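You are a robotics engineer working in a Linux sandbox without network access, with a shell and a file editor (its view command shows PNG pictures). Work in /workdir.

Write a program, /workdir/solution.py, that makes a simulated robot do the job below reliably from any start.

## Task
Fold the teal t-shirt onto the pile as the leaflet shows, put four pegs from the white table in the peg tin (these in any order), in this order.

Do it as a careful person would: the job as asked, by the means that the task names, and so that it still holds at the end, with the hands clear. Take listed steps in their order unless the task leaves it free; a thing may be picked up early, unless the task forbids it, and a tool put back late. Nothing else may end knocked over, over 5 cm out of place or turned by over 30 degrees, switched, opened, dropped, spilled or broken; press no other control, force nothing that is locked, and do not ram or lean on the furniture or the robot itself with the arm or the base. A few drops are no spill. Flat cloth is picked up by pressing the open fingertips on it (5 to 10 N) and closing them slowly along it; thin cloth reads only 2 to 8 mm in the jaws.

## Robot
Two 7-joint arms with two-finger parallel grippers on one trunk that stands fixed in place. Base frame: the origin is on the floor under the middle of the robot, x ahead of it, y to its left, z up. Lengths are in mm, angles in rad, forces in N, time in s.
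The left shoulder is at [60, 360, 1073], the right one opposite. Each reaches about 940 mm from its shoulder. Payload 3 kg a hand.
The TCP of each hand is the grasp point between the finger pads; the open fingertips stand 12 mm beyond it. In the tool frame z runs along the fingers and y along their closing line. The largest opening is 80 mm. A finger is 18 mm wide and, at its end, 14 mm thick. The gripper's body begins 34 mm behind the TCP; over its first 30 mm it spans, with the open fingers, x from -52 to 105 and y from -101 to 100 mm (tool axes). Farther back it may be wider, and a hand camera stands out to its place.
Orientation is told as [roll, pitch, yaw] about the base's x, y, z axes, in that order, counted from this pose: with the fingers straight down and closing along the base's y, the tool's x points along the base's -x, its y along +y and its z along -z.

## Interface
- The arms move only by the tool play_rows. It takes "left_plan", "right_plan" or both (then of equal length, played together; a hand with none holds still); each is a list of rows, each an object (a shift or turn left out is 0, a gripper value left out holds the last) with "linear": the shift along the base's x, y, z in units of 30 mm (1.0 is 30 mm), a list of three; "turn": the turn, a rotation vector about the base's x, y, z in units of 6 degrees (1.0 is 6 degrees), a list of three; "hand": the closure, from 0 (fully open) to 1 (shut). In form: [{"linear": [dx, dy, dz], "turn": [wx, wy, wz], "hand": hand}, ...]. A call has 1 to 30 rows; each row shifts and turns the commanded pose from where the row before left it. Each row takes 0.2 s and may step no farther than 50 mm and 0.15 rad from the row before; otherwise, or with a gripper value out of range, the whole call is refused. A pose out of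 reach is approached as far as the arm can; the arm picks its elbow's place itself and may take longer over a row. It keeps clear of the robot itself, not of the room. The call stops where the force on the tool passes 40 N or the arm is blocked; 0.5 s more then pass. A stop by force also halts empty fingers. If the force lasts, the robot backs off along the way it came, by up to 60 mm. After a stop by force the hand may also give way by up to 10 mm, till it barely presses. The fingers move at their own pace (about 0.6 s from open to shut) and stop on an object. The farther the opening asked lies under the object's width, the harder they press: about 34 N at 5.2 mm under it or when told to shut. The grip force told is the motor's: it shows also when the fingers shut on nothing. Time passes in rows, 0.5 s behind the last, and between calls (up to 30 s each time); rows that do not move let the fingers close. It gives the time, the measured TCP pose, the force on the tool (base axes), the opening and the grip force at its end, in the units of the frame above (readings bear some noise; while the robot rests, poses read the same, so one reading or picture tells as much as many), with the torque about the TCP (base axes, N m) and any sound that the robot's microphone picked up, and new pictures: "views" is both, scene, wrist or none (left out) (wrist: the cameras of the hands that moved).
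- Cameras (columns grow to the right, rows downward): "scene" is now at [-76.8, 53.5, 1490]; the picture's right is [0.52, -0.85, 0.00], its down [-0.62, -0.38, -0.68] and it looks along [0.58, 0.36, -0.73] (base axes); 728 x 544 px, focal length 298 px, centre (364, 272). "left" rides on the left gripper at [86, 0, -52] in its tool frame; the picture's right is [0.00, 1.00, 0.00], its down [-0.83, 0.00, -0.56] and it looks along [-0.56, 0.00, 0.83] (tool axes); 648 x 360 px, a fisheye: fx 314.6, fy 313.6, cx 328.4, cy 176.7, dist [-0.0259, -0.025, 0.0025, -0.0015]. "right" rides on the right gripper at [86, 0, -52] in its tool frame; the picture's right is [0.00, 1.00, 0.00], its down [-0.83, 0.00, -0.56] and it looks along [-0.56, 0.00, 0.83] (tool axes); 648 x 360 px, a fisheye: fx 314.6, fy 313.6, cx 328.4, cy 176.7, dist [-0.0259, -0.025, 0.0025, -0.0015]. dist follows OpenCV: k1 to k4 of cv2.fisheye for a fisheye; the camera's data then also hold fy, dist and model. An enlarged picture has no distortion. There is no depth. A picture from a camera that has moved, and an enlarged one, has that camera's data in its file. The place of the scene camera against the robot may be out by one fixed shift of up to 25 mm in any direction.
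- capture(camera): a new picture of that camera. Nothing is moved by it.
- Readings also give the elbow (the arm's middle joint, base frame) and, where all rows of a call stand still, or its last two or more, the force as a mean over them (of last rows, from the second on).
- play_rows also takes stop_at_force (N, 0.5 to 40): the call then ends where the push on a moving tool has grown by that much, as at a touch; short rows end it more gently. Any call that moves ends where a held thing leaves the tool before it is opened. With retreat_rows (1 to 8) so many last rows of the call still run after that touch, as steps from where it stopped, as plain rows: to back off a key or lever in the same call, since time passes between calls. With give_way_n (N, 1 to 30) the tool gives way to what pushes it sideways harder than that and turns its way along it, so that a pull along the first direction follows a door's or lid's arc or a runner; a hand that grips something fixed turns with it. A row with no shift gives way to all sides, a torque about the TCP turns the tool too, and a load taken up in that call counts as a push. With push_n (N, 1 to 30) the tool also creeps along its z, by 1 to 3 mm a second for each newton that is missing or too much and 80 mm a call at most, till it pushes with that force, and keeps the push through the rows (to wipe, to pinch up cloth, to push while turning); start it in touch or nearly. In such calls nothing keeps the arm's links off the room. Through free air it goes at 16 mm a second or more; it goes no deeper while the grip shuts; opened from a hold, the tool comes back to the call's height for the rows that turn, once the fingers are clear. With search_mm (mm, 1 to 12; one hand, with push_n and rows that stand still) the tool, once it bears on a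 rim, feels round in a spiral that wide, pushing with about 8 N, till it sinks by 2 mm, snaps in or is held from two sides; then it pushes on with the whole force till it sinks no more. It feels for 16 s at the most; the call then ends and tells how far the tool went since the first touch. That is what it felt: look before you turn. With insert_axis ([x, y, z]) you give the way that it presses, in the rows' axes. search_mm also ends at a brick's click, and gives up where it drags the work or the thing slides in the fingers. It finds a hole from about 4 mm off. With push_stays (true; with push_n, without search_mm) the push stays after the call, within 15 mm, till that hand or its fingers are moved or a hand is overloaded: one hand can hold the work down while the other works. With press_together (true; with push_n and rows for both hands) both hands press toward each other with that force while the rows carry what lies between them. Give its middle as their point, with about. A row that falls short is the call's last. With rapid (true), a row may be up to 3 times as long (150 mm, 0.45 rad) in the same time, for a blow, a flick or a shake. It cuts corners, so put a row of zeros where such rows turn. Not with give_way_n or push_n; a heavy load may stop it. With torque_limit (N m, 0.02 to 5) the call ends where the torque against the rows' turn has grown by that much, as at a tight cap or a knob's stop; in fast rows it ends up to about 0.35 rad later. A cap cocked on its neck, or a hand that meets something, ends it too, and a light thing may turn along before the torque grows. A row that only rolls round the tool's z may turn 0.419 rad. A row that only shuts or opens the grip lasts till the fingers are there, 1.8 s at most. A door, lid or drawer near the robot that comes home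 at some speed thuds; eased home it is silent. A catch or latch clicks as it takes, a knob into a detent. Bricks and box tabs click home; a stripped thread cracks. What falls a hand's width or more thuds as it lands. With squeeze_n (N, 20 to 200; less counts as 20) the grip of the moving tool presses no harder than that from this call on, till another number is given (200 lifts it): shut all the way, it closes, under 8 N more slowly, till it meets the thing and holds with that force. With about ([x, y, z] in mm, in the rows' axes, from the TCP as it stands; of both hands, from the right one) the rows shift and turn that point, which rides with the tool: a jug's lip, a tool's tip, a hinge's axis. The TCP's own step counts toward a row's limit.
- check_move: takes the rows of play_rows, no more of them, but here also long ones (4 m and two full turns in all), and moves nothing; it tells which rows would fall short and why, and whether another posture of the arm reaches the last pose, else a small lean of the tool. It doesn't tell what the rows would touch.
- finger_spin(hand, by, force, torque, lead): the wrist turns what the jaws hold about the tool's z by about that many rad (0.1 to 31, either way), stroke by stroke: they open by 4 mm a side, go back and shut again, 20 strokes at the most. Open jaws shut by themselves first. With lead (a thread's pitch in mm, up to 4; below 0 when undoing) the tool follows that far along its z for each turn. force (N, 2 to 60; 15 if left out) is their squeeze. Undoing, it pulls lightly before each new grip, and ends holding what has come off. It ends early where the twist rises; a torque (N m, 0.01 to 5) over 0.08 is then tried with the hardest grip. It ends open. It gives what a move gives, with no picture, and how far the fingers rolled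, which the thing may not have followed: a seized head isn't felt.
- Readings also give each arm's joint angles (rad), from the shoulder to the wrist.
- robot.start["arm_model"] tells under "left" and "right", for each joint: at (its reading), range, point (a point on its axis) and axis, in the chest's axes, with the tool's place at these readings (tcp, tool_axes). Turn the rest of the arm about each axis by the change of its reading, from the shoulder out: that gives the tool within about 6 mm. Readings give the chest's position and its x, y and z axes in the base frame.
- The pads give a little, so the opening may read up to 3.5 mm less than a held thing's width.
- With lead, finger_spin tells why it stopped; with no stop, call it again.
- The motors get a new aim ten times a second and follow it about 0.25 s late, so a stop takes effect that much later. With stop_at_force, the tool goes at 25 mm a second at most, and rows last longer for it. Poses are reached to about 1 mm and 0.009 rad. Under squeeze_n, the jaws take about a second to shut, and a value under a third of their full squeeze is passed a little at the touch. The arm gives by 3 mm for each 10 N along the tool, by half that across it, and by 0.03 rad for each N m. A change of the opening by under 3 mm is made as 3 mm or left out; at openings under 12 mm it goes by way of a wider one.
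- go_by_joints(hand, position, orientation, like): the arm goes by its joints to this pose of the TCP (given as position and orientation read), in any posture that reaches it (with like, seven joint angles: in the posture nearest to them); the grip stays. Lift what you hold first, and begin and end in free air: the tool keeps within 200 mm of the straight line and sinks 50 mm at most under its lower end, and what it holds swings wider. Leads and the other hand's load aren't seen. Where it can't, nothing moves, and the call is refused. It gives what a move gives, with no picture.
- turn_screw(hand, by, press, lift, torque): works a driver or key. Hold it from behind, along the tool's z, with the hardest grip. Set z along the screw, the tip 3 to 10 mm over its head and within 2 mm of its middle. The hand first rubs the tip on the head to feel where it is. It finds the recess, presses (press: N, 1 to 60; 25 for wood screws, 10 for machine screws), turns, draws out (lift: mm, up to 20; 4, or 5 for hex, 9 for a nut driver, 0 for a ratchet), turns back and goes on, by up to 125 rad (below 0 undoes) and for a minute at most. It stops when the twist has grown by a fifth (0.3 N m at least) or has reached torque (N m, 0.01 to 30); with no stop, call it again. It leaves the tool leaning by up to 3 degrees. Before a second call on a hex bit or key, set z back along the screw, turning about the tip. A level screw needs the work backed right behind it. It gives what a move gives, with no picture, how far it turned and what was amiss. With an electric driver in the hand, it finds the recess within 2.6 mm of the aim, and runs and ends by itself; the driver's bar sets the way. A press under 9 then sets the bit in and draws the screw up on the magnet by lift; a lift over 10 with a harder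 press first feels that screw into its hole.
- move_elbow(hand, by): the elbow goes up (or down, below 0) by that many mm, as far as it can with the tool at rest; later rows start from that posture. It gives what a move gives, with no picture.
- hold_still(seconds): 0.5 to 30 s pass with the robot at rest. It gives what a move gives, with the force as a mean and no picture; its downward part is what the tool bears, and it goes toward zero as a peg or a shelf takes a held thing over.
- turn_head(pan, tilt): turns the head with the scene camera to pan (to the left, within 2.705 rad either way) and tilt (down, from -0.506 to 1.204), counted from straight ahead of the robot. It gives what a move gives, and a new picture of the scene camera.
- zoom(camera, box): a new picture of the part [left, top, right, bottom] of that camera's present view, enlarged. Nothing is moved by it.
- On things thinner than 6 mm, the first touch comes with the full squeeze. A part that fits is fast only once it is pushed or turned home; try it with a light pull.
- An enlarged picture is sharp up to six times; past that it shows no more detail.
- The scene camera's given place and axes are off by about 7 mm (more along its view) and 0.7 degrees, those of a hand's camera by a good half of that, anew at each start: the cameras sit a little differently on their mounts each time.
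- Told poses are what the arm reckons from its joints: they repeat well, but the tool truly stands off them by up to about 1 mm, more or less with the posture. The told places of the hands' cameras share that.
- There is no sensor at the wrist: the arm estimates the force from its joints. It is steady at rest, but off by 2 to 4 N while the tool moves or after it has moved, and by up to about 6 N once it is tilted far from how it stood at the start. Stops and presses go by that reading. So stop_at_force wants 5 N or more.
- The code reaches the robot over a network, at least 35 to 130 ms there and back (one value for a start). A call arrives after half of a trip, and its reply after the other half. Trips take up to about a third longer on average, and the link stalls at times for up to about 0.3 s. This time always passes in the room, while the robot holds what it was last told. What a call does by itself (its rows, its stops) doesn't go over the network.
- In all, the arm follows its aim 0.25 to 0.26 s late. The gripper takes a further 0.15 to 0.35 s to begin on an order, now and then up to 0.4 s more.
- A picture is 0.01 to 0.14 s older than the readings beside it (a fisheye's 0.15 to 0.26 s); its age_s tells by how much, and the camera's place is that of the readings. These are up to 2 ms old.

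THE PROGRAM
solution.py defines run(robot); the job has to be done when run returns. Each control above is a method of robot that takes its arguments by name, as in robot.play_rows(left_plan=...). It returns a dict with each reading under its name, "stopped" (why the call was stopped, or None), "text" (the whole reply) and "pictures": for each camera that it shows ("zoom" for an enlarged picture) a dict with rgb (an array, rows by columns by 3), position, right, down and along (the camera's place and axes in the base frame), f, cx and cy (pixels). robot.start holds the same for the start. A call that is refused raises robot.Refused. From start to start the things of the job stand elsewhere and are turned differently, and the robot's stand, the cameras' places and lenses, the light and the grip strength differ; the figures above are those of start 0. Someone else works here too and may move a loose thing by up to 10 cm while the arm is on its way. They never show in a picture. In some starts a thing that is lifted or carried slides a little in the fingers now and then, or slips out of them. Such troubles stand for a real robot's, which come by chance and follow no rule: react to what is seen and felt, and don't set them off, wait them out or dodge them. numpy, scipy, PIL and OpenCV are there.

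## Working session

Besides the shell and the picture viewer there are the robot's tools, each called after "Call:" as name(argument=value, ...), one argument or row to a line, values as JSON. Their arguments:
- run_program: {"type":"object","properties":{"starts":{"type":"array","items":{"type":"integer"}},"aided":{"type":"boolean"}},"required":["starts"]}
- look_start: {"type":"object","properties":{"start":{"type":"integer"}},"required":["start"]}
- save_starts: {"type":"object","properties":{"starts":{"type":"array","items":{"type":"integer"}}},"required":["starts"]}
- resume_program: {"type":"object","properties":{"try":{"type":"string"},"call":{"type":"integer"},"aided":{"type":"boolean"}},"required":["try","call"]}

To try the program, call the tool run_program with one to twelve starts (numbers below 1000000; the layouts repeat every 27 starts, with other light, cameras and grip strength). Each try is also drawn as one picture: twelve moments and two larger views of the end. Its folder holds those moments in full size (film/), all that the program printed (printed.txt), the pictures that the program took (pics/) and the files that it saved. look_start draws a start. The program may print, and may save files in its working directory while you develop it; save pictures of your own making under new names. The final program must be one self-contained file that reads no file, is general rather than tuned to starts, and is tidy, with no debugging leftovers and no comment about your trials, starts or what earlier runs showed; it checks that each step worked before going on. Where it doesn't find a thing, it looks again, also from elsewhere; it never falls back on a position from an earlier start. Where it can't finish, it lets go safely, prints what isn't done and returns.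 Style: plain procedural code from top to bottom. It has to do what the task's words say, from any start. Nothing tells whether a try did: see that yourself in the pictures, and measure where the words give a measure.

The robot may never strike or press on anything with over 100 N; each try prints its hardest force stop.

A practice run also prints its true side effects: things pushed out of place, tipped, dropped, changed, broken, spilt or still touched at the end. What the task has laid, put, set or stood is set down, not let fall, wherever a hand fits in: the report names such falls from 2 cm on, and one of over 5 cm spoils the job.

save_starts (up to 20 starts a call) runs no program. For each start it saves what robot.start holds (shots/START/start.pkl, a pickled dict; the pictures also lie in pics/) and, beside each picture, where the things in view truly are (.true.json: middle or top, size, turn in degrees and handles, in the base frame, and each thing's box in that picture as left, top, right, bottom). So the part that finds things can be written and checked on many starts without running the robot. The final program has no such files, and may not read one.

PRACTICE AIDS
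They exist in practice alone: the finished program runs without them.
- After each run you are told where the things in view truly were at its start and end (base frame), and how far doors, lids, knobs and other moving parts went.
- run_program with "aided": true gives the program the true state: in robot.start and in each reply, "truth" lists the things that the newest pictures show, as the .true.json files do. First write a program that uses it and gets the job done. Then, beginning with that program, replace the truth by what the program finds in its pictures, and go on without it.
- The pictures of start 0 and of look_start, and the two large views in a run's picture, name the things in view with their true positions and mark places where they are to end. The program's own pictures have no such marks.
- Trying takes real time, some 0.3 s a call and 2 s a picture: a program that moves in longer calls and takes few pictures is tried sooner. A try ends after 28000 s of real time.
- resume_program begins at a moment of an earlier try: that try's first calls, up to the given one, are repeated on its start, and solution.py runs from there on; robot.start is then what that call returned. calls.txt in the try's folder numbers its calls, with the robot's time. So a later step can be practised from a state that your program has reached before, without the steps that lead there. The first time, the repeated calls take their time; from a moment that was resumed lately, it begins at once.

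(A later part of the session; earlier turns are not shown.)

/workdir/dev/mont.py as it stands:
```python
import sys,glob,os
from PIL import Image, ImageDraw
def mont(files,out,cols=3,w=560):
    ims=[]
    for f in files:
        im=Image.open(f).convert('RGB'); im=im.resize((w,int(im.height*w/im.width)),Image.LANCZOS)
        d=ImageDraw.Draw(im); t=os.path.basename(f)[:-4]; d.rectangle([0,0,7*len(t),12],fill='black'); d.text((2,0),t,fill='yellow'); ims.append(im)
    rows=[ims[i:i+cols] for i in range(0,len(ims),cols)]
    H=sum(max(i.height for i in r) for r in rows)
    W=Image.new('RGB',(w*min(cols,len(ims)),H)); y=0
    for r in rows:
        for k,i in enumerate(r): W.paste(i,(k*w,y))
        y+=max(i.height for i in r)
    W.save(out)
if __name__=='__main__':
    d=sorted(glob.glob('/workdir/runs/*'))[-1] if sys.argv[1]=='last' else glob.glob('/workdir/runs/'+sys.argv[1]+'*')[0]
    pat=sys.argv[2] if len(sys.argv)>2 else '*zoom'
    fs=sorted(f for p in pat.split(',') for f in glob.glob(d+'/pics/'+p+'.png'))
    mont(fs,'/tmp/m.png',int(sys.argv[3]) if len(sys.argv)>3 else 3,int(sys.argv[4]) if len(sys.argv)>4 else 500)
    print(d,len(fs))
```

```bash
cd /workdir/runs; for s in 1 9 25; do echo == $s; cut -c1-230 031_start$s/log.txt | grep -v '^$' | tail -45; done; ls 031_start1 031_start25/pics
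```

```text
== 1
[3s 2r] #1 l [390, 600, 1100, 0, 0, 0] F[-0.6, -2.1, 0.2] o80.1 g0.0 r [390, -600, 1100, 0, 0, 0] F[-0.7, 1.5, -0.6] o80.1 g0.0 
[6s 6r] #3 l [480, 328, 880, 32, -27, -16] F[-0.8, -0.3, 0.0] o80.1 g0.0 r [480, -330, 880, -31, -28, 17] F[-1.6, 0.8, -0.2] o80.1 g0.0 
[8s 10r] #8 l [590, 161, 880, 14, -30, -7] F[-0.9, -0.2, -0.7] o80.1 g0.2 r [590, -160, 879, -14, -30, 8] F[-1.2, 1.0, -0.6] o80.1 g0.2 
[11s 16r] #13 l [440, 141, 1019, 16, -29, -9] F[-1.0, 0.0, -0.1] o80.1 g0.1 r [440, -141, 1021, -16, -29, 8] F[-1.1, 1.0, -1.3] o80.1 g0.1 
[13s 21r] #18 l [430, 140, 880, 16, -37, -10] F[-0.7, 0.5, -0.1] o80.1 g0.1 r [429, -140, 880, -16, -37, 10] F[-1.4, 1.3, -0.2] o80.1 g0.1 
[17s 27r] #23 l [390, 600, 1101, 0, 0, 0] F[-0.8, -0.3, 0.6] o80.1 g0.1 r [390, -600, 1100, 0, 0, 0] F[-0.3, 1.2, -1.5] o80.1 g0.0 
[17s 27r] mounts [-17.1, 7.0, -8.1, 4.2, 5.0, 11.2] [-0.0, 1.3, -0.2, -0.2, 0.1, 0.2] [-2.5, -0.3, 3.8, 0.1, -0.9, -0.9]
[17s 32r] EDGE [381.0, 0.0] [1.0, -0.0] [-700.0, 665.0] leaf 868.0 pile {'middle': array([ 642.73238956, -340.26599847]), 'angle': np.float64(-10.0), 'misfit': np.float64(6.354470284152617)} tin {'middle': array([949.08451413, 469
[23s 38r] #32 l [525, 204, 880, -9, 0, 0] F[-1.0, -1.2, 0.1] o80.1 g0.1 
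[25s 40r] #34 l [525, 205, 791, -6, 0, 0] F[-0.5, -0.8, 1.0] o39.9 g0.0 
[27s 41r] #35 l [524, 205, 756, -6, 0, 0] F[-0.6, 0.6, 0.0] o39.9 g0.1 
[28s 42r] #36 l [524, 205, 756, -6, 0, 0] F[-0.5, 0.6, -0.1] o15.4 g43.2 
[29s 43r] #37 l [524, 206, 798, -6, 0, 0] F[0.1, -1.1, 0.6] o15.4 g42.5 
[32s 45r] #38 l [501, 450, 798, 12, 0, 0] F[-1.5, -0.8, -0.7] o15.4 g43.2 
[34s 47r] #39 l [500, 450, 755, 12, 0, 0] F[-2.0, -0.6, 0.1] o15.4 g43.1 
[35s 48r] #40 l [500, 450, 756, 12, 0, 0] F[-2.0, -0.6, 0.3] o30.4 g0.0 
[37s 49r] #41 l [501, 450, 831, 12, 0, 0] F[-0.8, 0.5, -0.3] o30.4 g0.1 
[39s 50r] #42 l [389, 600, 1100, 0, 0, 0] F[-1.0, -0.7, -0.3] o30.4 g0.0 
[45s 55r] #46 l [588, -148, 880, -151, 0, 0] F[-0.2, -1.1, 0.5] o79.4 g0.1 
[47s 58r] #48 l [589, -147, 789, -153, 0, 0] F[-1.0, -0.4, 0.0] o39.5 g0.1 
[49s 59r] #49 l [590, -145, 756, -153, 0, 0] F[-1.0, 0.1, 1.5] o39.5 g0.1 
[50s 60r] #50 l [590, -145, 756, -153, 0, 0] F[-1.1, -0.1, 1.1] o15.4 g42.9 
[51s 62r] #51 l [590, -145, 798, -153, 0, 0] F[-0.3, -0.8, -0.2] o15.4 g42.3 
[57s 69r] #52 l [504, 369, 798, 1, 0, 0] F[-0.9, 0.5, -0.1] o15.4 g43.4 
[59s 72r] #53 l [503, 369, 757, 1, 0, 0] F[0.1, -1.4, -0.7] o15.4 g42.8 
[60s 73r] #54 l [503, 369, 757, 1, 0, 0] F[0.1, -1.3, -0.6] o30.4 g0.1 
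[62s 73r] #55 l [504, 369, 829, 1, 0, 0] F[-0.8, 0.1, -0.1] o30.4 g0.0 
[64s 75r] #56 l [390, 600, 1100, 0, 0, 0] F[-0.2, -0.5, -0.6] o30.4 g0.0 
[69s 80r] #60 r [792, -366, 816, -10, 0, 0] F[0.1, -0.2, -0.9] o80.1 g0.0 
[71s 82r] #61 r [792, -367, 770, -10, 0, 0] F[-0.2, 0.3, -1.1] o80.1 g0.0 
[74s 86r] #62 r [672, -339, 770, -5, 0, 0] F[0.2, 0.2, -0.9] o80.1 g0.1 
[76s 87r] #63 r [696, -341, 900, -5, 0, 0] F[0.0, 0.7, -1.4] o80.1 g0.0 
[79s 89r] #64 r [391, -600, 1100, 0, 0, 0] F[0.7, 0.8, -1.4] o80.1 g0.1 
[79s 91r] PILE [545.0, -331.9] -3.0
[79s 91r] in True
[85s 95r] #68 r [393, -418, 969, 117, 28, -2] F[0.3, 0.0, -0.8] o80.1 g0.0  right hand out of reach, approrow 17 (row 17: joint 4 at its end (1 is at the shoulder); short by 12.0 mm and 0.105 rad)
[86s 96r] #69 r [395, -416, 963, 118, 28, -2] F[0.1, -1.5, -1.0] o80.1 g0.1  right hand out of reach, approrow 1 (row 1: joint 4 at its end (1 is at the shoulder); short by 22.0 mm and 0.105 rad)
[86s 96r] #70 r [395, -416, 963, 118, 28, -2] F[0.1, -0.2, -0.6] o80.1 g0.0  right hand out of reach, approrow 1 (row 1: joint 4 at its end (1 is at the shoulder); short by 25.0 mm and 0.0 rad)
[90s 99r] #71 r [389, -600, 1100, 0, 0, 0] F[-1.1, 1.0, -2.2] o80.1 g0.0 
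== 9
[156s 169r] #105 l [464, -315, 756, 5, 0, -1] F[0.2, -0.9, 1.5] o39.8 g0.1 
[158s 170r] #106 l [464, -315, 756, 5, 0, -1] F[0.0, -0.7, 1.7] o15.4 g35.1 
[159s 171r] #107 l [464, -315, 798, 5, 0, -1] F[0.1, -0.5, -0.1] o15.4 g35.2 
[164s 177r] #108 l [750, 299, 797, -5, 0, 0] F[0.6, -0.3, 1.5] o15.4 g35.2 
[166s 180r] #109 l [750, 299, 757, -5, 0, 0] F[0.6, -0.5, 0.3] o15.4 g35.1 
[168s 181r] #110 l [750, 299, 757, -5, 0, 0] F[0.7, -0.9, 0.3] o30.5 g0.1 
[169s 182r] #111 l [750, 300, 830, -4, 0, 0] F[-1.4, 0.4, 0.4] o30.5 g0.0 
[173s 185r] #112 l [390, 599, 1100, 0, 0, 0] F[1.1, -0.7, 0.6] o30.5 g0.1 
[178s 191r] #116 r [868, -582, 814, -24, 14, -4] F[0.9, -0.4, -3.7] o79.9 g0.0 
[180s 192r] #117 r [867, -583, 769, -24, 16, -5] F[0.1, -2.2, -2.3] o79.9 g0.1 
[187s 201r] #118 r [626, -475, 771, -7, 1, 0] F[2.9, -1.8, 0.5] o79.9 g0.1 
[188s 203r] #119 r [610, -468, 770, -6, 0, 0] F[1.3, -1.0, -0.9] o79.9 g0.0 
[190s 204r] #120 r [635, -470, 900, -6, 0, 0] F[1.3, -0.8, -1.7] o79.9 g0.1 
[192s 206r] #121 r [390, -600, 1100, 0, 0, 0] F[-0.4, 0.6, -1.7] o79.9 g0.0 
[192s 208r] PILE [485.2, -468.0] -4.0
[196s 211r] #125 r [476, -599, 816, 86, 0, 0] F[0.1, -0.9, -0.8] o79.9 g0.2 
[199s 213r] #126 r [476, -600, 770, 86, 0, 0] F[-0.7, -1.1, -2.1] o79.9 g0.0 
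[201s 215r] #127 r [480, -535, 771, 86, 0, 0] F[0.5, -1.1, -2.3] o79.9 g0.2 stopped in row 10 (right hand): the force on the tool passed its limit at 40 N (the readings are from after th
[203s 217r] #128 r [478, -560, 900, 86, 0, 0] F[1.1, -1.9, -0.4] o79.9 g0.0 
[206s 219r] #129 r [390, -599, 1100, 0, 0, 0] F[0.2, -2.6, -2.8] o79.9 g0.0 
[206s 222r] PILE [481.8, -433.7] 0.0
[210s 224r] #133 r [482, -566, 814, 91, 0, 0] F[2.0, -1.6, 0.3] o79.9 g0.0 
[213s 226r] #134 r [481, -566, 770, 90, 0, 0] F[1.2, -0.9, -0.4] o79.9 g0.0 
[217s 235r] #135 r [478, -407, 770, 84, 0, 0] F[-0.7, -2.5, -1.1] o79.9 g0.0 
[219s 238r] #136 r [475, -432, 900, 84, 0, 0] F[2.6, -1.0, -1.8] o79.9 g0.1 
[222s 241r] #137 r [390, -601, 1100, 0, 0, 0] F[0.1, -1.4, -0.7] o79.9 g0.2 
[222s 244r] PILE [486.3, -306.1] -3.0
[228s 247r] #141 r [334, -298, 815, -3, 0, 0] F[1.5, -1.0, -1.0] o79.9 g0.1 
[231s 249r] #142 r [337, -299, 770, -3, 0, 0] F[-0.6, 0.1, -0.6] o79.9 g0.1 
[233s 256r] #143 r [397, -298, 772, -5, 0, 0] F[-0.6, -0.3, 2.5] o79.9 g0.0 stopped in row 9 (right hand): the force on the tool passed its limit at 40 N (the readings are from after the
[235s 259r] #144 r [372, -296, 899, -5, 0, 0] F[0.8, -0.4, -2.4] o79.9 g0.0 
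[238s 261r] #145 r [389, -600, 1100, 0, 0, 0] F[0.0, -0.9, -0.7] o79.9 g0.0 
[238s 263r] PILE [515.2, -311.1] -4.0
[242s 266r] #149 r [365, -300, 815, -5, 0, 0] F[1.3, 0.4, -0.2] o79.9 g0.0 
[244s 267r] #150 r [365, -301, 769, -4, 0, 0] F[1.2, 0.1, -1.5] o79.9 g0.0 
[246s 273r] #151 r [408, -301, 772, -5, 0, 0] F[0.8, -1.6, -0.5] o79.9 g0.1 stopped in row 7 (right hand): the force on the tool passed its limit at 40 N (the readings are from after the
[248s 277r] #152 r [382, -298, 899, -5, 0, 0] F[0.4, -1.2, -2.8] o79.9 g0.1 
[251s 279r] #153 r [391, -600, 1100, 0, 0, 0] F[0.9, -2.3, -3.0] o79.9 g0.1 
[251s 282r] PILE [525.9, -312.8] -4.0
[251s 282r] in True
[256s 289r] #157 r [535, -182, 815, 86, -3, -42] F[-0.3, 0.0, -2.9] o79.9 g0.1 
[259s 300r] #158 r [534, -181, 770, 86, -3, -42] F[1.5, -1.0, 0.6] o79.9 g0.0 
[265s 341r] #159 r [522, -402, 771, 70, -15, -39] F[0.2, 2.8, 6.3] o79.9 g0.3 
[266s 351r] #160 r [531, -378, 899, 70, -14, -39] F[2.2, 1.3, -1.8] o79.9 g0.0 
[269s 354r] #161 r [390, -602, 1100, 0, 0, 0] F[1.1, -1.2, -0.7] o79.9 g0.0 
== 25
[4s 3r] #1 l [389, 600, 1100, 0, 0, 0] F[3.3, -0.9, 1.2] o80.0 g0.0 r [391, -600, 1100, 0, 0, 0] F[0.0, -0.4, -1.1] o80.0 g0.1 
[9s 7r] #3 l [480, 331, 881, 32, -27, -17] F[0.4, -1.1, 1.2] o80.0 g0.1 r [479, -330, 880, -31, -27, 17] F[-1.9, -1.2, 1.2] o80.0 g0.0 
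[11s 13r] #8 l [589, 159, 879, 14, -30, -7] F[-0.4, 0.1, 1.5] o80.0 g0.0 r [590, -160, 880, -14, -30, 7] F[-0.2, -0.8, -0.6] o80.0 g0.0 
[14s 17r] #13 l [440, 141, 1020, 16, -29, -9] F[1.2, 0.3, 1.5] o80.0 g0.1 r [440, -140, 1019, -16, -29, 8] F[-0.6, -2.6, -1.0] o80.0 g0.1 
[16s 21r] #18 l [431, 140, 880, 16, -37, -10] F[1.2, 1.6, 0.6] o80.0 g0.0 r [430, -140, 880, -16, -37, 11] F[0.4, -0.8, 1.3] o80.0 g0.1 
[20s 26r] #23 l [391, 598, 1100, 0, 0, 0] F[1.7, -0.3, 1.9] o80.0 g0.1 r [391, -599, 1101, 0, 0, 0] F[0.2, 0.9, -1.3] o80.0 g0.1 
031_start1:
calls.txt
film
film.png
log.txt
pics
printed.txt
solution.py

031_start25/pics:
000_left.json
000_left.png
000_right.json
000_right.png
000_scene.json
000_scene.png
002_scene.json
002_scene.png
004_left.json
004_left.png
005_zoom.json
005_zoom.png
006_right.json
006_right.png
007_zoom.json
007_zoom.png
010_left.json
010_left.png
011_zoom.json
011_zoom.png
012_right.json
012_right.png
013_zoom.json
013_zoom.png
015_left.json
015_left.png
016_zoom.json
016_zoom.png
017_right.json
017_right.png
018_zoom.json
018_zoom.png
020_left.json
020_left.png
021_zoom.json
021_zoom.png
022_right.json
022_right.png
024_zoom.json
024_zoom.png
```

```bash
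cd /workdir/runs; for s in 1 2 6 8 9 10 24; do echo == $s; grep -E 'mounts|EDGE|force|reach|block' 031_start$s/log.txt | cut -c1-420; done
```

```text
== 1
[17s 27r] mounts [-17.1, 7.0, -8.1, 4.2, 5.0, 11.2] [-0.0, 1.3, -0.2, -0.2, 0.1, 0.2] [-2.5, -0.3, 3.8, 0.1, -0.9, -0.9]
[17s 32r] EDGE [381.0, 0.0] [1.0, -0.0] [-700.0, 665.0] leaf 868.0 pile {'middle': array([ 642.73238956, -340.26599847]), 'angle': np.float64(-10.0), 'misfit': np.float64(6.354470284152617)} tin {'middle': array([949.08451413, 469.2957316 ]), 'angle': np.float64(53.0), 'misfit': np.float64(5.627755685845569)} ([641.0, 484.4], True) ([485.2, -658.1], True) ([586.8, -148.6], True) ([525.5, 204.8], True)
[85s 95r] #68 r [393, -418, 969, 117, 28, -2] F[0.3, 0.0, -0.8] o80.1 g0.0  right hand out of reach, approrow 17 (row 17: joint 4 at its end (1 is at the shoulder); short by 12.0 mm and 0.105 rad)
[86s 96r] #69 r [395, -416, 963, 118, 28, -2] F[0.1, -1.5, -1.0] o80.1 g0.1  right hand out of reach, approrow 1 (row 1: joint 4 at its end (1 is at the shoulder); short by 22.0 mm and 0.105 rad)
[86s 96r] #70 r [395, -416, 963, 118, 28, -2] F[0.1, -0.2, -0.6] o80.1 g0.0  right hand out of reach, approrow 1 (row 1: joint 4 at its end (1 is at the shoulder); short by 25.0 mm and 0.0 rad)
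== 2
[18s 28r] mounts [11.3, -7.5, 1.0, 6.3, 1.3, 0.9] [1.6, 3.7, -0.3, -0.6, 0.2, -0.4] [-3.6, -1.6, -2.5, 0.2, -0.6, 0.5]
[18s 34r] EDGE [383.0, 0.0] [1.0, -0.0] [-745.0, 635.0] leaf 918.0 pile {'middle': array([ 780.47319785, -417.02630856]), 'angle': np.float64(-32.0), 'misfit': np.float64(6.47985775283107)} tin {'middle': array([811.56923032, 178.99135738]), 'angle': np.float64(-22.0), 'misfit': np.float64(5.02397168784647)} ([609.8, 521.7], True) ([753.6, -691.7], True) ([530.9, -646.5], True) ([540.6, 224.9], True)
[46s 59r] #47 r [908, -496, 777, -32, 26, -4] F[-0.9, -0.8, 0.3] o80.0 g0.1 stopped in row 2 (right hand): the force on the tool changed by as much as was asked; the commanded pose now l
[47s 61r] #48 r [911, -498, 779, -32, 28, -5] F[-0.9, -0.5, 0.9] o80.0 g0.1 stopped in row 2 (right hand): the force on the tool passed its limit at 40 N (the readings are from after the
[57s 72r] #54 r [910, -496, 779, -32, 27, -4] F[-0.6, -0.6, 1.6] o80.0 g0.1 stopped in row 2 (right hand): the force on the tool changed by as much as was asked; the commanded pose now l
[58s 74r] #55 r [922, -500, 789, -32, 34, -5] F[0.0, 0.1, 1.5] o80.0 g0.0 stopped in row 3 (right hand): the force on the tool passed its limit at 40 N (the readings are from after the
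[69s 83r] #61 r [915, -499, 781, -32, 29, -4] F[0.1, -1.1, 0.9] o80.0 g0.1 stopped in row 2 (right hand): the force on the tool changed by as much as was asked; the commanded pose now l
[70s 85r] #62 r [929, -502, 792, -32, 35, -5] F[-0.9, 0.6, 4.2] o80.0 g0.1 stopped in row 3 (right hand): the force on the tool passed its limit at 40 N (the readings are from after the
[81s 96r] #68 r [922, -498, 790, -31, 33, -5] F[-0.8, 0.0, 2.1] o80.0 g0.1 stopped in row 1 (right hand): the force on the tool changed by as much as was asked; the commanded pose now l
[82s 98r] #69 r [928, -499, 793, -31, 35, -5] F[-2.1, -0.2, 0.7] o80.0 g0.1 stopped in row 2 (right hand): the force on the tool passed its limit at 40 N (the readings are from after the
[92s 107r] #75 r [923, -498, 792, -31, 34, -5] F[0.0, -0.3, -0.4] o80.0 g0.1 stopped in row 2 (right hand): the force on the tool changed by as much as was asked; the commanded pose now l
[92s 109r] #76 r [932, -501, 798, -31, 37, -6] F[-0.1, -0.6, 1.0] o80.0 g0.0 stopped in row 3 (right hand): the force on the tool passed its limit at 40 N (the readings are from after the
[103s 119r] #82 r [925, -498, 794, -31, 35, -5] F[-1.2, -0.5, 0.8] o80.0 g0.0 stopped in row 2 (right hand): the force on the tool changed by as much as was asked; the commanded pose now l
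[114s 132r] #89 r [937, -497, 804, -29, 40, -6] F[-1.7, -1.1, -0.4] o80.0 g0.1 stopped in row 1 (right hand): the force on the tool changed by as much as was asked; the commanded pose now l
[115s 134r] #90 r [952, -501, 807, -29, 42, -7] F[0.0, -1.9, 4.5] o80.0 g0.0  right hand out of reach, approrow 1 (row 1: the arm is stretched; short by 10.0 mm and 0.035 rad)
[125s 144r] #96 r [940, -497, 806, -29, 42, -6] F[-0.8, -0.2, -0.2] o80.0 g0.1 stopped in row 1 (right hand): the force on the tool changed by as much as was asked; the commanded pose now l
[126s 145r] #97 r [952, -501, 808, -29, 43, -6] F[0.0, -0.4, 2.7] o80.0 g0.1  right hand out of reach, approrow 1 (row 1: the arm is stretched; short by 13.0 mm and 0.017 rad)
[136s 155r] #103 r [943, -496, 806, -28, 46, 7] F[0.1, 0.2, 0.9] o80.0 g0.0 stopped in row 1 (right hand): the force on the tool changed by as much as was asked; the commanded pose now l
[137s 157r] #104 r [952, -501, 808, -28, 46, 7] F[2.3, -0.5, 5.4] o80.0 g0.2  right hand out of reach, approrow 1 (row 1: the arm is stretched; short by 14.0 mm and 0.017 rad)
[147s 166r] #110 r [943, -495, 807, -28, 46, 7] F[-3.0, -0.2, 1.6] o80.0 g0.1 stopped in row 1 (right hand): the force on the tool changed by as much as was asked; the commanded pose now l
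[148s 168r] #111 r [952, -501, 808, -28, 46, 7] F[-2.3, -2.1, 4.6] o80.0 g0.1  right hand out of reach, approrow 1 (row 1: the arm is stretched; short by 15.0 mm and 0.017 rad)
[158s 178r] #117 r [945, -496, 805, -28, 45, 7] F[1.3, -0.3, 3.9] o80.0 g0.0 stopped in row 2 (right hand): the force on the tool changed by as much as was asked; the commanded pose now l
[159s 179r] #118 r [951, -500, 804, -28, 46, 7] F[-3.2, -0.3, 4.0] o80.0 g0.0  right hand out of reach, approrow 1 (row 1: the arm is stretched; short by 17.0 mm and 0.017 rad)
[169s 189r] #124 r [947, -495, 807, -28, 46, 7] F[-1.1, -0.4, 0.5] o80.0 g0.1 stopped in row 1 (right hand): the force on the tool changed by as much as was asked; the commanded pose now l
[170s 191r] #125 r [952, -500, 807, -28, 46, 7] F[-1.1, -0.5, 1.4] o80.0 g0.1  right hand out of reach, approrow 1 (row 1: the arm is stretched; short by 18.0 mm and 0.017 rad)
[179s 202r] #131 r [949, -496, 806, -28, 46, 7] F[0.6, 1.4, 3.8] o80.0 g0.1 stopped in row 1 (right hand): the force on the tool changed by as much as was asked; the commanded pose now l
[180s 204r] #132 r [952, -499, 806, -28, 46, 7] F[0.4, -0.1, 1.2] o80.0 g0.0  right hand out of reach, approrow 1 (row 1: the arm is stretched; short by 20.0 mm and 0.017 rad)
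[191s 215r] #138 r [949, -495, 807, -28, 46, 7] F[0.3, -0.9, 0.9] o80.0 g0.0 stopped in row 1 (right hand): the force on the tool changed by as much as was asked; the commanded pose now l
[192s 217r] #139 r [952, -498, 806, -28, 46, 7] F[-1.3, -0.7, 1.4] o80.0 g0.0  right hand out of reach, approrow 1 (row 1: the arm is stretched; short by 20.0 mm and 0.017 rad)
[203s 230r] #145 r [950, -496, 807, -28, 46, 7] F[-15.1, 1.9, 21.8] o80.0 g0.0 stopped in row 1 (right hand): the force on the tool changed by as much as was asked; the commanded pose now l
[204s 232r] #146 r [952, -497, 808, -28, 47, 7] F[-0.7, -0.9, 2.5] o80.0 g0.0  right hand out of reach, approrow 1 (row 1: the arm is stretched; short by 22.0 mm and 0.017 rad)
[214s 244r] #152 r [949, -496, 808, -28, 46, 7] F[-0.3, -0.2, -1.2] o80.0 g0.0 stopped in row 1 (right hand): the force on the tool changed by as much as was asked; the commanded pose now l
[215s 245r] #153 r [953, -498, 808, -28, 46, 8] F[-0.6, 1.1, -0.3] o80.0 g0.0  right hand out of reach, approrow 1 (row 1: the arm is stretched; short by 21.0 mm and 0.017 rad)
[257s 294r] #184 l [808, 193, 772, -14, 0, 0] F[0.2, 0.8, 2.2] o15.4 g40.1 stopped in row 2 (left hand): the force on the tool changed by as much as was asked; the commanded pose now li
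[306s 343r] #214 l [803, 168, 776, -13, 0, 0] F[0.5, 0.2, 1.4] o15.4 g39.8 stopped in row 2 (left hand): the force on the tool changed by as much as was asked; the commanded pose now li
[355s 393r] #244 l [810, 192, 786, -14, 0, 0] F[-0.1, 0.5, 0.7] o15.4 g40.1 stopped in row 2 (left hand): the force on the tool changed by as much as was asked; the commanded pose now li
== 6
[18s 28r] mounts [-9.3, -5.6, -13.8, 7.8, -1.8, 8.9] [2.1, -2.3, 3.7, 0.5, 0.6, 0.2] [-1.6, -6.3, -5.2, 1.0, -0.1, 0.7]
[18s 33r] EDGE [479.0, 0.0] [1.0, -0.0] [-845.0, 545.0] leaf 958.0 pile {'middle': array([ 698.50085688, -477.31928176]), 'angle': np.float64(-3.0), 'misfit': np.float64(6.501539265171973)} tin {'middle': array([780.39505596, 180.35054511]), 'angle': np.float64(-20.0), 'misfit': np.float64(5.087347392454047)} ([732.7, 445.8], True) ([558.0, 301.1], True) ([752.4, -312.0], True) ([579.6, -267.3], True)
[137s 164r] #92 r [650, -254, 775, 88, -1, -42] F[2.9, 0.5, 0.5] o79.8 g0.0 stopped in row 12 (right hand): the force on the tool passed its limit at 40 N (the readings are from after th
[152s 187r] #100 r [650, -276, 775, 87, -2, -42] F[2.5, 0.8, 0.7] o79.8 g0.1 stopped in row 8 (right hand): the force on the tool passed its limit at 40 N (the readings are from after the
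[166s 205r] #108 r [648, -324, 776, 85, -4, -42] F[1.8, 0.2, 2.0] o79.8 g0.1 stopped in row 11 (right hand): the force on the tool passed its limit at 40 N (the readings are from after th
[240s 282r] #156 l [778, 194, 772, -14, 0, 0] F[0.0, 1.0, 1.7] o15.3 g38.4 stopped in row 2 (left hand): the force on the tool changed by as much as was asked; the commanded pose now li
[263s 308r] #171 l [772, 169, 776, -14, 0, 0] F[0.7, -0.5, 1.7] o15.6 g39.0 stopped in row 2 (left hand): the force on the tool changed by as much as was asked; the commanded pose now li
[284s 329r] #186 l [778, 194, 788, -14, 0, 0] F[1.5, 0.0, 1.6] o15.6 g39.4 stopped in row 2 (left hand): the force on the tool changed by as much as was asked; the commanded pose now li
== 8
[20s 25r] mounts [-10.8, -10.9, -7.1, -3.3, -2.4, -6.7] [-3.7, 1.6, 2.1, -0.2, -1.0, -0.2] [0.6, -0.3, -7.7, -0.1, 0.0, -0.5]
[20s 30r] EDGE [431.0, 0.0] [1.0, -0.0] [-850.0, 545.0] leaf 924.0 pile {'middle': array([ 780.68474106, -538.21348487]), 'angle': np.float64(-28.0), 'misfit': np.float64(6.520463456426796)} tin {'middle': array([800.91450759, 184.78840483]), 'angle': np.float64(-7.0), 'misfit': np.float64(4.91771299237017)} ([699.6, 355.5], True) ([536.9, -394.3], True) ([503.6, -676.7], True) ([766.8, -45.2], True)
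[65s 69r] #53 r [508, -284, 756, 10, 0, 0] F[-0.2, 0.2, -0.9] o15.5 g30.7 stopped in row 1 (right hand): the force on the tool changed by as much as was asked; the commanded pose now l
[106s 110r] #75 r [914, -608, 805, -28, 40, -11] F[-2.2, 0.0, 1.4] o80.0 g0.2 stopped in row 1 (right hand): the force on the tool changed by as much as was asked; the commanded pose now l
[107s 112r] #76 r [920, -610, 807, -28, 40, -12] F[-2.1, 0.9, 3.5] o80.0 g0.0 stopped in row 2 (right hand): the force on the tool passed its limit at 40 N (the readings are from after the right hand out of reach, approrow 1 (row 1: the arm is stretched; short by 11.0 mm and 0.035 rad)
[118s 124r] #82 r [914, -611, 809, -28, 41, -12] F[-1.9, -1.6, -0.9] o80.0 g0.1 stopped in row 1 (right hand): the force on the tool changed by as much as was asked; the commanded pose now l
[119s 126r] #83 r [928, -612, 810, -28, 42, -12] F[-3.1, 0.0, -0.1] o80.0 g0.1  right hand out of reach, approrow 1 (row 1: the arm is stretched; short by 11.0 mm and 0.017 rad)
[130s 136r] #89 r [915, -609, 809, -28, 41, -11] F[-3.3, -1.3, -1.8] o80.0 g0.1 stopped in row 1 (right hand): the force on the tool changed by as much as was asked; the commanded pose now l
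[131s 137r] #90 r [927, -612, 810, -28, 42, -12] F[-1.9, -1.3, 0.3] o80.0 g0.1  right hand out of reach, approrow 1 (row 1: the arm is stretched; short by 13.0 mm and 0.017 rad)
[142s 148r] #96 r [916, -610, 810, -28, 42, -12] F[-4.1, 0.0, 1.2] o80.0 g0.1 stopped in row 1 (right hand): the force on the tool changed by as much as was asked; the commanded pose now l
[143s 149r] #97 r [928, -612, 810, -28, 42, -12] F[-2.3, -2.5, 0.8] o80.0 g0.1  right hand out of reach, approrow 1 (row 1: the arm is stretched; short by 13.0 mm and 0.017 rad)
[152s 159r] #103 r [916, -611, 811, -28, 42, -12] F[-3.0, 0.4, 0.7] o80.0 g0.0 stopped in row 1 (right hand): the force on the tool changed by as much as was asked; the commanded pose now l
[154s 161r] #104 r [928, -612, 811, -28, 43, -12] F[-2.8, -1.6, 1.1] o80.0 g0.1  right hand out of reach, approrow 1 (row 1: the arm is stretched; short by 13.0 mm and 0.017 rad)
[163s 171r] #110 r [919, -609, 810, -27, 42, -12] F[-3.3, -0.2, 1.6] o80.0 g0.1 stopped in row 1 (right hand): the force on the tool changed by as much as was asked; the commanded pose now l
[164s 173r] #111 r [929, -611, 810, -27, 43, -13] F[-3.5, 0.4, 0.1] o80.0 g0.1  right hand out of reach, approrow 1 (row 1: the arm is stretched; short by 15.0 mm and 0.017 rad)
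[175s 183r] #117 r [924, -610, 812, -27, 43, -12] F[-2.4, 0.5, -1.0] o80.0 g0.1 stopped in row 1 (right hand): the force on the tool changed by as much as was asked; the commanded pose now l
[176s 185r] #118 r [930, -610, 812, -27, 43, -12] F[-2.4, -0.2, 1.7] o80.0 g0.0  right hand out of reach, approrow 1 (row 1: the arm is stretched; short by 18.0 mm and 0.017 rad)
[186s 194r] #124 r [925, -611, 811, -27, 42, -12] F[-2.8, -0.6, -1.8] o80.0 g0.1 stopped in row 1 (right hand): the force on the tool changed by as much as was asked; the commanded pose now l
[187s 196r] #125 r [928, -612, 812, -27, 42, -12] F[-1.7, -1.8, 1.0] o80.0 g0.0 stopped in row 2 (right hand): the force on the tool passed its limit at 40 N (the readings are from after the right hand out of reach, approrow 1 (row 1: the arm is stretched; short by 20.0 mm and 0.017 rad)
[229s 244r] #156 l [799, 199, 772, -13, 0, 0] F[1.4, 0.6, -0.7] o15.5 g31.0 stopped in row 2 (left hand): the force on the tool changed by as much as was asked; the commanded pose now li
[253s 268r] #171 l [792, 173, 776, -13, 0, 0] F[-1.9, -0.9, -0.6] o15.5 g30.9 stopped in row 2 (left hand): the force on the tool changed by as much as was asked; the commanded pose now li
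[277s 290r] #186 r [506, -284, 756, 10, 0, 0] F[-0.7, 0.8, -0.3] o15.5 g30.7 stopped in row 1 (right hand): the force on the tool changed by as much as was asked; the commanded pose now l
[302s 312r] #201 l [797, 199, 788, -13, 0, 0] F[1.1, -0.5, -1.3] o15.8 g31.0 stopped in row 2 (left hand): the force on the tool changed by as much as was asked; the commanded pose now li
== 9
[20s 27r] mounts [-13.7, 3.0, -10.8, 6.3, -15.6, 8.3] [-0.5, -2.1, -1.5, 0.3, -0.2, -0.2] [-0.4, -2.2, 1.2, 0.4, -0.1, -0.1]
[20s 32r] EDGE [381.0, 0.0] [1.0, -0.0] [-850.0, 545.0] leaf 870.0 pile {'middle': array([ 729.63578445, -521.10473122]), 'angle': np.float64(-24.0), 'misfit': np.float64(6.232651476781459)} tin {'middle': array([522.43194329, 358.4080012 ]), 'angle': np.float64(7.0), 'misfit': np.float64(4.8903570328034)} ([485.9, -525.3], True) ([596.4, -327.9], True) ([526.9, -2.5], True) ([548.8, 199.4], True)
[82s 97r] #67 r [497, -292, 756, 9, 0, 0] F[0.0, -1.1, 0.9] o15.6 g35.4 stopped in row 1 (right hand): the force on the tool changed by as much as was asked; the commanded pose now l
[201s 215r] #127 r [480, -535, 771, 86, 0, 0] F[0.5, -1.1, -2.3] o79.9 g0.2 stopped in row 10 (right hand): the force on the tool passed its limit at 40 N (the readings are from after th
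[233s 256r] #143 r [397, -298, 772, -5, 0, 0] F[-0.6, -0.3, 2.5] o79.9 g0.0 stopped in row 9 (right hand): the force on the tool passed its limit at 40 N (the readings are from after the
[246s 273r] #151 r [408, -301, 772, -5, 0, 0] F[0.8, -1.6, -0.5] o79.9 g0.1 stopped in row 7 (right hand): the force on the tool passed its limit at 40 N (the readings are from after the
== 10
[20s 29r] mounts [13.8, -1.4, -0.8, -8.1, -0.1, -7.6] [0.3, 2.1, -0.2, -0.4, -0.2, -0.8] [4.0, 2.2, -2.2, -0.4, 0.8, -0.3]
[20s 34r] EDGE [383.0, 0.0] [1.0, -0.0] [-695.0, 665.0] leaf 890.0 pile {'middle': array([ 726.10134184, -391.32397078]), 'angle': np.float64(-4.0), 'misfit': np.float64(6.641984134192358)} tin {'middle': array([813.78651828, 219.09974446]), 'angle': np.float64(-5.0), 'misfit': np.float64(5.247961473410484)} ([482.6, 294.1], True) ([499.8, -86.1], True) ([656.2, -151.3], True) ([672.9, 159.4], True)
[37s 49r] #39 l [500, 449, 756, 11, 0, 0] F[0.2, -0.9, 1.1] o15.3 g37.9 stopped in row 1 (left hand): the force on the tool changed by as much as was asked; the commanded pose now li
[61s 69r] #53 l [510, 367, 756, 1, 0, 0] F[-0.4, -1.1, -0.9] o15.3 g38.0 stopped in row 1 (left hand): the force on the tool changed by as much as was asked; the commanded pose now li
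[88s 95r] #67 l [475, 533, 756, 23, 0, 0] F[-1.1, -1.2, 0.5] o15.3 g38.1 stopped in row 1 (left hand): the force on the tool changed by as much as was asked; the commanded pose now li
[112s 133r] #81 l [614, 427, 756, 7, 0, 0] F[0.0, -1.0, -0.6] o15.3 g38.1 stopped in row 1 (left hand): the force on the tool changed by as much as was asked; the commanded pose now li
[160s 182r] #106 r [558, -246, 774, 86, -2, -42] F[0.1, 0.0, 2.3] o80.1 g0.0 stopped in row 11 (right hand): the force on the tool passed its limit at 40 N (the readings are from after th
[186s 207r] #120 r [394, -429, 964, 118, 28, -3] F[-0.7, -0.9, 0.9] o80.1 g0.1  right hand out of reach, approrow 17 (row 17: joint 4 at its end (1 is at the shoulder); short by 5.0 mm and 0.035 rad)
[190s 209r] #121 r [395, -405, 907, 134, 32, -4] F[0.7, -1.6, 0.8] o80.1 g0.0  right hand out of reach, approrow 3 (row 3: joint 4, 7 at its end (1 is at the shoulder); short by 16.0 mm and 0.087 rad)
[191s 210r] #122 r [395, -405, 907, 134, 32, -4] F[0.7, -1.6, 0.9] o80.1 g0.1  right hand out of reach, approrow 1 (row 1: joint 4, 7 at its end (1 is at the shoulder); short by 26.0 mm and 0.0 rad)
== 24
[17s 26r] mounts [4.5, -12.9, 19.3, 5.6, 3.8, 0.5] [3.5, 0.1, -1.9, -0.1, 0.5, -0.8] [-5.1, -1.0, -6.4, -0.0, 0.1, 3.1]
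[17s 31r] EDGE [383.0, 0.0] [1.0, -0.0] [-695.0, 670.0] leaf 852.0 pile {'middle': array([ 652.18011039, -266.38178827]), 'angle': np.float64(9.0), 'misfit': np.float64(6.351210776741291)} tin {'middle': array([740.60371707, 258.59133523]), 'angle': np.float64(-54.0), 'misfit': np.float64(4.882417701909018)} ([467.4, 381.4], True) ([472.5, -462.6], True) ([641.5, -490.0], True) ([483.2, 134.7], True)
[53s 63r] #53 r [458, -316, 756, 6, 0, 0] F[1.3, -0.5, -0.6] o15.5 g23.7 stopped in row 1 (right hand): the force on the tool changed by as much as was asked; the commanded pose now l
[79s 87r] #67 l [574, 401, 757, 5, 0, 0] F[0.5, 0.2, 0.1] o15.9 g24.4 stopped in row 1 (left hand): the force on the tool changed by as much as was asked; the commanded pose now li
[156s 165r] #110 r [396, -388, 969, 118, 27, 0] F[-0.3, -0.6, -1.5] o79.9 g0.1  right hand out of reach, approrow 17 (row 17: joint 4 at its end (1 is at the shoulder); short by 6.0 mm and 0.052 rad)
[157s 166r] #111 r [398, -385, 964, 119, 28, 0] F[-1.1, -1.3, -0.9] o79.9 g0.1  right hand out of reach, approrow 1 (row 1: joint 4 at its end (1 is at the shoulder); short by 19.0 mm and 0.087 rad)
[158s 167r] #112 r [398, -385, 964, 119, 28, 0] F[-1.3, -1.7, -0.5] o79.9 g0.0  right hand out of reach, approrow 1 (row 1: joint 4 at its end (1 is at the shoulder); short by 25.0 mm and 0.0 rad)
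```

```bash
cd /workdir/runs; ls | tr '\n' ' '; for r in 021 022 023 024 025 026; do d=$(ls -d ${r}_* | head -1); echo; echo == $d; sed -n '/^def run/,$p' $d/solution.py | cut -c1-220 | head -24; done
```

```text
003_start1 004_start19 005_start1 005_start13 005_start14 005_start16 005_start4 005_start7 006_start14 007_start14 007_start19 007_start7 008_start14 009_start14 010_start0 010_start10 010_start12 010_start13 010_start15 010_start2 010_start20 010_start24 010_start25 010_start6 010_start8 010_start9 011_start14 012_start14 013_start14 014_start14 015_start14 016_start14 017_start14 018_start14 019_start14 020_start14 021_start14 022_start14 023_start14 024_start14 025_start14 026_start14 027_start14 028_start14 029_start1 029_start11 029_start14 029_start16 029_start17 029_start3 029_start4 029_start5 029_start7 030_start18 030_start19 030_start21 030_start22 030_start23 030_start26 031_start1 031_start10 031_start2 031_start24 031_start25 031_start6 031_start8 031_start9 
== 021_start14
def run(robot):
    setup(robot); note(robot.hold_still(seconds=0.5)); status(); snap()
    RL=tilt(RY(-90),[1,0,0],-12); RR=tilt(RY(90),[1,0,0],12)
    A=np.array([748,82.]); B=np.array([748,-38.])
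    move(left=[([*A+[0,60],900],RL,0.7),([*A,850],RL,0.7)],right=[([*B-[0,60],900],RR,0.7),([*B,850],RR,0.7)])
    grab1(left=(A,RL),right=(B,RR),opening=28,press=753)
    zoom_at([560,20,740],300)
    a=arc(A,[352,80],150,z1=790,n=10); b=arc(B,[352,-40],150,z1=790,n=10)
    move(left=[(p,tilt(RL,[0,1,0],-2*(i+1))) for i,p in enumerate(a[:5])],right=[(p,tilt(RR,[0,1,0],-2*(i+1))) for i,p in enumerate(b[:5])],step=25,views='wrist')
    zoom_at([560,20,740],300)
    move(left=[(p,tilt(RL,[0,1,0],-2*(i+6))) for i,p in enumerate(a[5:])],right=[(p,tilt(RR,[0,1,0],-2*(i+6))) for i,p in enumerate(b[5:])],step=25,views='wrist')
    letgo('left','right',opening=34); clear('left','right')
    zoom_at([480,20,740],220)

== 022_start14
def run(robot):
    setup(robot); note(robot.hold_still(seconds=0.5)); status(); snap()
    P=teal_points(zoom_at([480,20,740],220),z=752); far=np.percentile(P[:,0],99)+1; Q=P[P[:,0]>far-80]; yc=(Q[:,1].min()+Q[:,1].max())/2; log(far,yc,Q[:,1].min(),Q[:,1].max())
    A=np.array([far-14,yc]); R=RY(90)
    move(right=[([*A,900],R,0.6)])
    grab1(right=(A,R),opening=34,press=754)
    move(right=[([A[0]-15,yc,830],R),([A[0]-70,yc,920],R),([A[0]-140,yc,990],R),([A[0]-150,yc,1060],R)],step=20,views='wrist')
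    move(left=[([430,400,1000],RY(-90,0,0)*RY(0,0,0))])
    T=lambda a:tilt(R,[0,1,0],-a)
    move(right=[([700,-316,1060],T(30)),([925,-316,1040],T(50))],step=25)
    zoom_at([850,-316,900],220)
    move(right=[([925,-316,990],T(50)),([860,-316,950],T(50)),([780,-316,890],T(48))],step=20)
    zoom_at([800,-316,820],220)
    move(right=[([710,-316,830],T(45)),([675,-316,802],T(40))],step=20,views='wrist')
    play(right=[{'hand':0.62}],tag='open')
    move(right=[([645,-316,838],None),([620,-316,920],None)],step=20); clear('right')
    zoom_at([776,-316,790],170)
    move(right=[([640,-560,880],tilt(RY(-90),[1,0,0],35))],views='wrist')
    clear('right')

== 023_start14
def run(robot):
    setup(robot); note(robot.hold_still(seconds=0.5)); status(); snap()
    RL=tilt(RY(-90),[1,0,0],-12); RR=tilt(RY(90),[1,0,0],12)
    A=np.array([526,76.]); B=np.array([526,-52.])
    move(left=[([*A+[0,60],900],RL,0.6),([*A,850],RL,0.6)],right=[([*B-[0,60],900],RR,0.6),([*B,850],RR,0.6)])
    grab1(left=(A,RL),right=(B,RR),opening=34,press=756)
    def go(way,**k): move(left=[([x,A[1]+2,z],tilt(RL,[0,1,0],-t)) for x,z,t in way],right=[([x,B[1]-2,z],tilt(RR,[0,1,0],-t)) for x,z,t in way],**k)
    go([(530,800,0),(580,900,0),(680,1000,0),(760,1010,0)],step=25,views='wrist')
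    zoom_at([760,20,880],220)
    go([(750,975,0),(690,930,10),(600,850,20),(520,790,25),(500,775,25)],step=20,views='wrist')
    play(left=[{'hand':0.62}],right=[{'hand':0.62}],tag='open')
    go([(475,810,25),(470,900,10)]); clear('left','right')
    zoom_at([620,20,750],170)

== 024_start14
def run(robot):
    setup(robot); note(robot.hold_still(seconds=0.5)); status(); snap()
    P=teal_points(zoom_at([600,20,750],220),z=752); c=P.mean(0); log(c,P.min(0),P.max(0))
    d=unit([115,-92]); goal=np.array([776,-316.]); s=goal-320*d
    R=RY(90+45)
    move(right=[([*c,900],R,0.2),([*c,800],R,0.2)])
    move(right=[([*c,760],R)],step=10)
    move(right=[([*s,760],R)],step=20)
    move(right=[([*s,900],R)]); clear('right')
    P=teal_points(zoom_at([*s,750],220),z=750,y0=-230); c=P.mean(0); log(c,P.min(0),P.max(0))
    A=P[np.argmax(P@unit([1,-1]))]-24*unit([1,-1]); R=RY(45)
    move(right=[([*A,900],R,0.6)])
    grab1(right=(A,R),opening=30,press=754)
    E=goal+[105,-84]-15*d; T=tilt(R,[92/147,115/147,0],-6)
    move(right=[([*A+20*d,790],R),([*A+50*d,815],R),([*(A+E)/2,815],T)],step=15,views='wrist')
    zoom_at([700,-250,780],220)
    move(right=[([*E-30*d,812],T),([*E,803],T)],step=15,views='wrist')
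    play(right=[{'hand':0.62}],tag='open')
    move(right=[([*E+10*d,840],T),([*E-40*d,920],T)]); clear('right')
    zoom_at([776,-316,790],170)

== 025_start14
def run(robot):
    setup(robot); note(robot.hold_still(seconds=0.5)); status(); snap()
    d=unit([115,-92]); goal=np.array([776,-316.]); s=goal-320*d
    P=teal_points(zoom_at([*s,750],220),z=750,y0=-230); c=P.mean(0); log(c,P.min(0),P.max(0))
    A=P[np.argmax(P@unit([1,-2.2]))]; log(A); A=A-25*unit([1,-1]); R=RY(45)
    move(right=[([*A,900],R,0.55)])
    grab1(right=(A,R),opening=36,press=754)
    E=goal+[100,-90]-15*d; T=tilt(R,[92/147,115/147,0],-6)
    move(right=[([*A+20*d,790],R),([*A+50*d,815],R),([*(A+E)/2,815],T)],step=15,views='wrist')
    move(right=[([*E-30*d,812],T),([*E,803],T)],step=15,views='wrist')
    play(right=[{'hand':0.62}],tag='open')
    move(right=[([*E+10*d,840],T),([*E-40*d,920],T)]); clear('right')
    zoom_at([776,-316,790],170)

== 026_start14
def run(robot):
    setup(robot); park('left'); park('right'); c,u,v,a=pile()
    R=RY(a+90)
    move(right=[([*c,900],R,0),([*c,815],R,0)])
    move(right=[([*c,791],R)],step=8)
    move(right=[([*(c+[-60,20]),791],R)],step=15)
    move(right=[([*(c+[-60,20]),900],R)]); clear('right'); c,u,v,a=pile()
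    # side push, vertical fingers
    s=c-v*(95+30); R=RY(a+90)
    move(right=[([*s,900],R,0),([*s,758],R,0)])
    move(right=[([*(s+v*80),758],R)],step=15)
    move(right=[([*(s+v*60),758],R),([*(s+v*60),900],R)]); clear('right'); c,u,v,a=pile()
    # push from near edge, tilted
    s=c-u*(115+40); R=tilt(RY(a+180),[*v,0],-35)
    move(right=[([*s,900],R,0),([*s,762],R,0)])
    move(right=[([*(s+u*80),762],R)],step=15,views='wrist')
    move(right=[([*(s+u*60),762],R),([*(s+u*60),900],R)]); clear('right'); c,u,v,a=pile()
```

```bash
cd /workdir/dev; ls ../runs/022_start14/pics/*.png ../runs/025_start14/pics/*.png ../runs/023_start14/pics/*.png | xargs -n1 basename | tr '\n' ' '; python3 - <<'E'
from mont import mont
import glob
fs=sorted(glob.glob('/workdir/runs/022_start14/pics/1*zoom.png'))[-4:]+sorted(glob.glob('/workdir/runs/023_start14/pics/1*zoom.png'))[-2:]+sorted(glob.glob('/workdir/runs/025_start14/pics/1*zoom.png'))[-2:]
print(fs)
mont(fs,'/tmp/m.png',4,400)
E
```

```text
160_zoom.png 162_scene.png 163_zoom.png 165_right.png 166_right.png 167_right.png 171_zoom.png 173_zoom.png 174_right.png 179_zoom.png 180_right.png 161_zoom.png 163_scene.png 165_left.png 165_right.png 166_left.png 166_right.png 168_left.png 168_right.png 169_zoom.png 170_left.png 170_right.png 175_zoom.png 188_zoom.png 190_scene.png 191_zoom.png 193_right.png 194_right.png 195_right.png 196_right.png 201_zoom.png ['/workdir/runs/022_start14/pics/163_zoom.png', '/workdir/runs/022_start14/pics/171_zoom.png', '/workdir/runs/022_start14/pics/173_zoom.png', '/workdir/runs/022_start14/pics/179_zoom.png', '/workdir/runs/023_start14/pics/169_zoom.png', '/workdir/runs/023_start14/pics/175_zoom.png', '/workdir/runs/025_start14/pics/188_zoom.png', '/workdir/runs/025_start14/pics/191_zoom.png']
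```

```bash
cd /workdir/dev; python3 - <<'E'
from mont import mont
R='/workdir/runs/'
fs=[R+'022_start14/pics/%s.png'%n for n in ('163_zoom','171_zoom','173_zoom','179_zoom')]+[R+'023_start14/pics/%s.png'%n for n in('169_zoom','175_zoom')]+[R+'025_start14/pics/%s.png'%n for n in('191_zoom','201_zoom')]
mont(fs,'/tmp/m.png',4,420)
E
```

```text
(no output)
```

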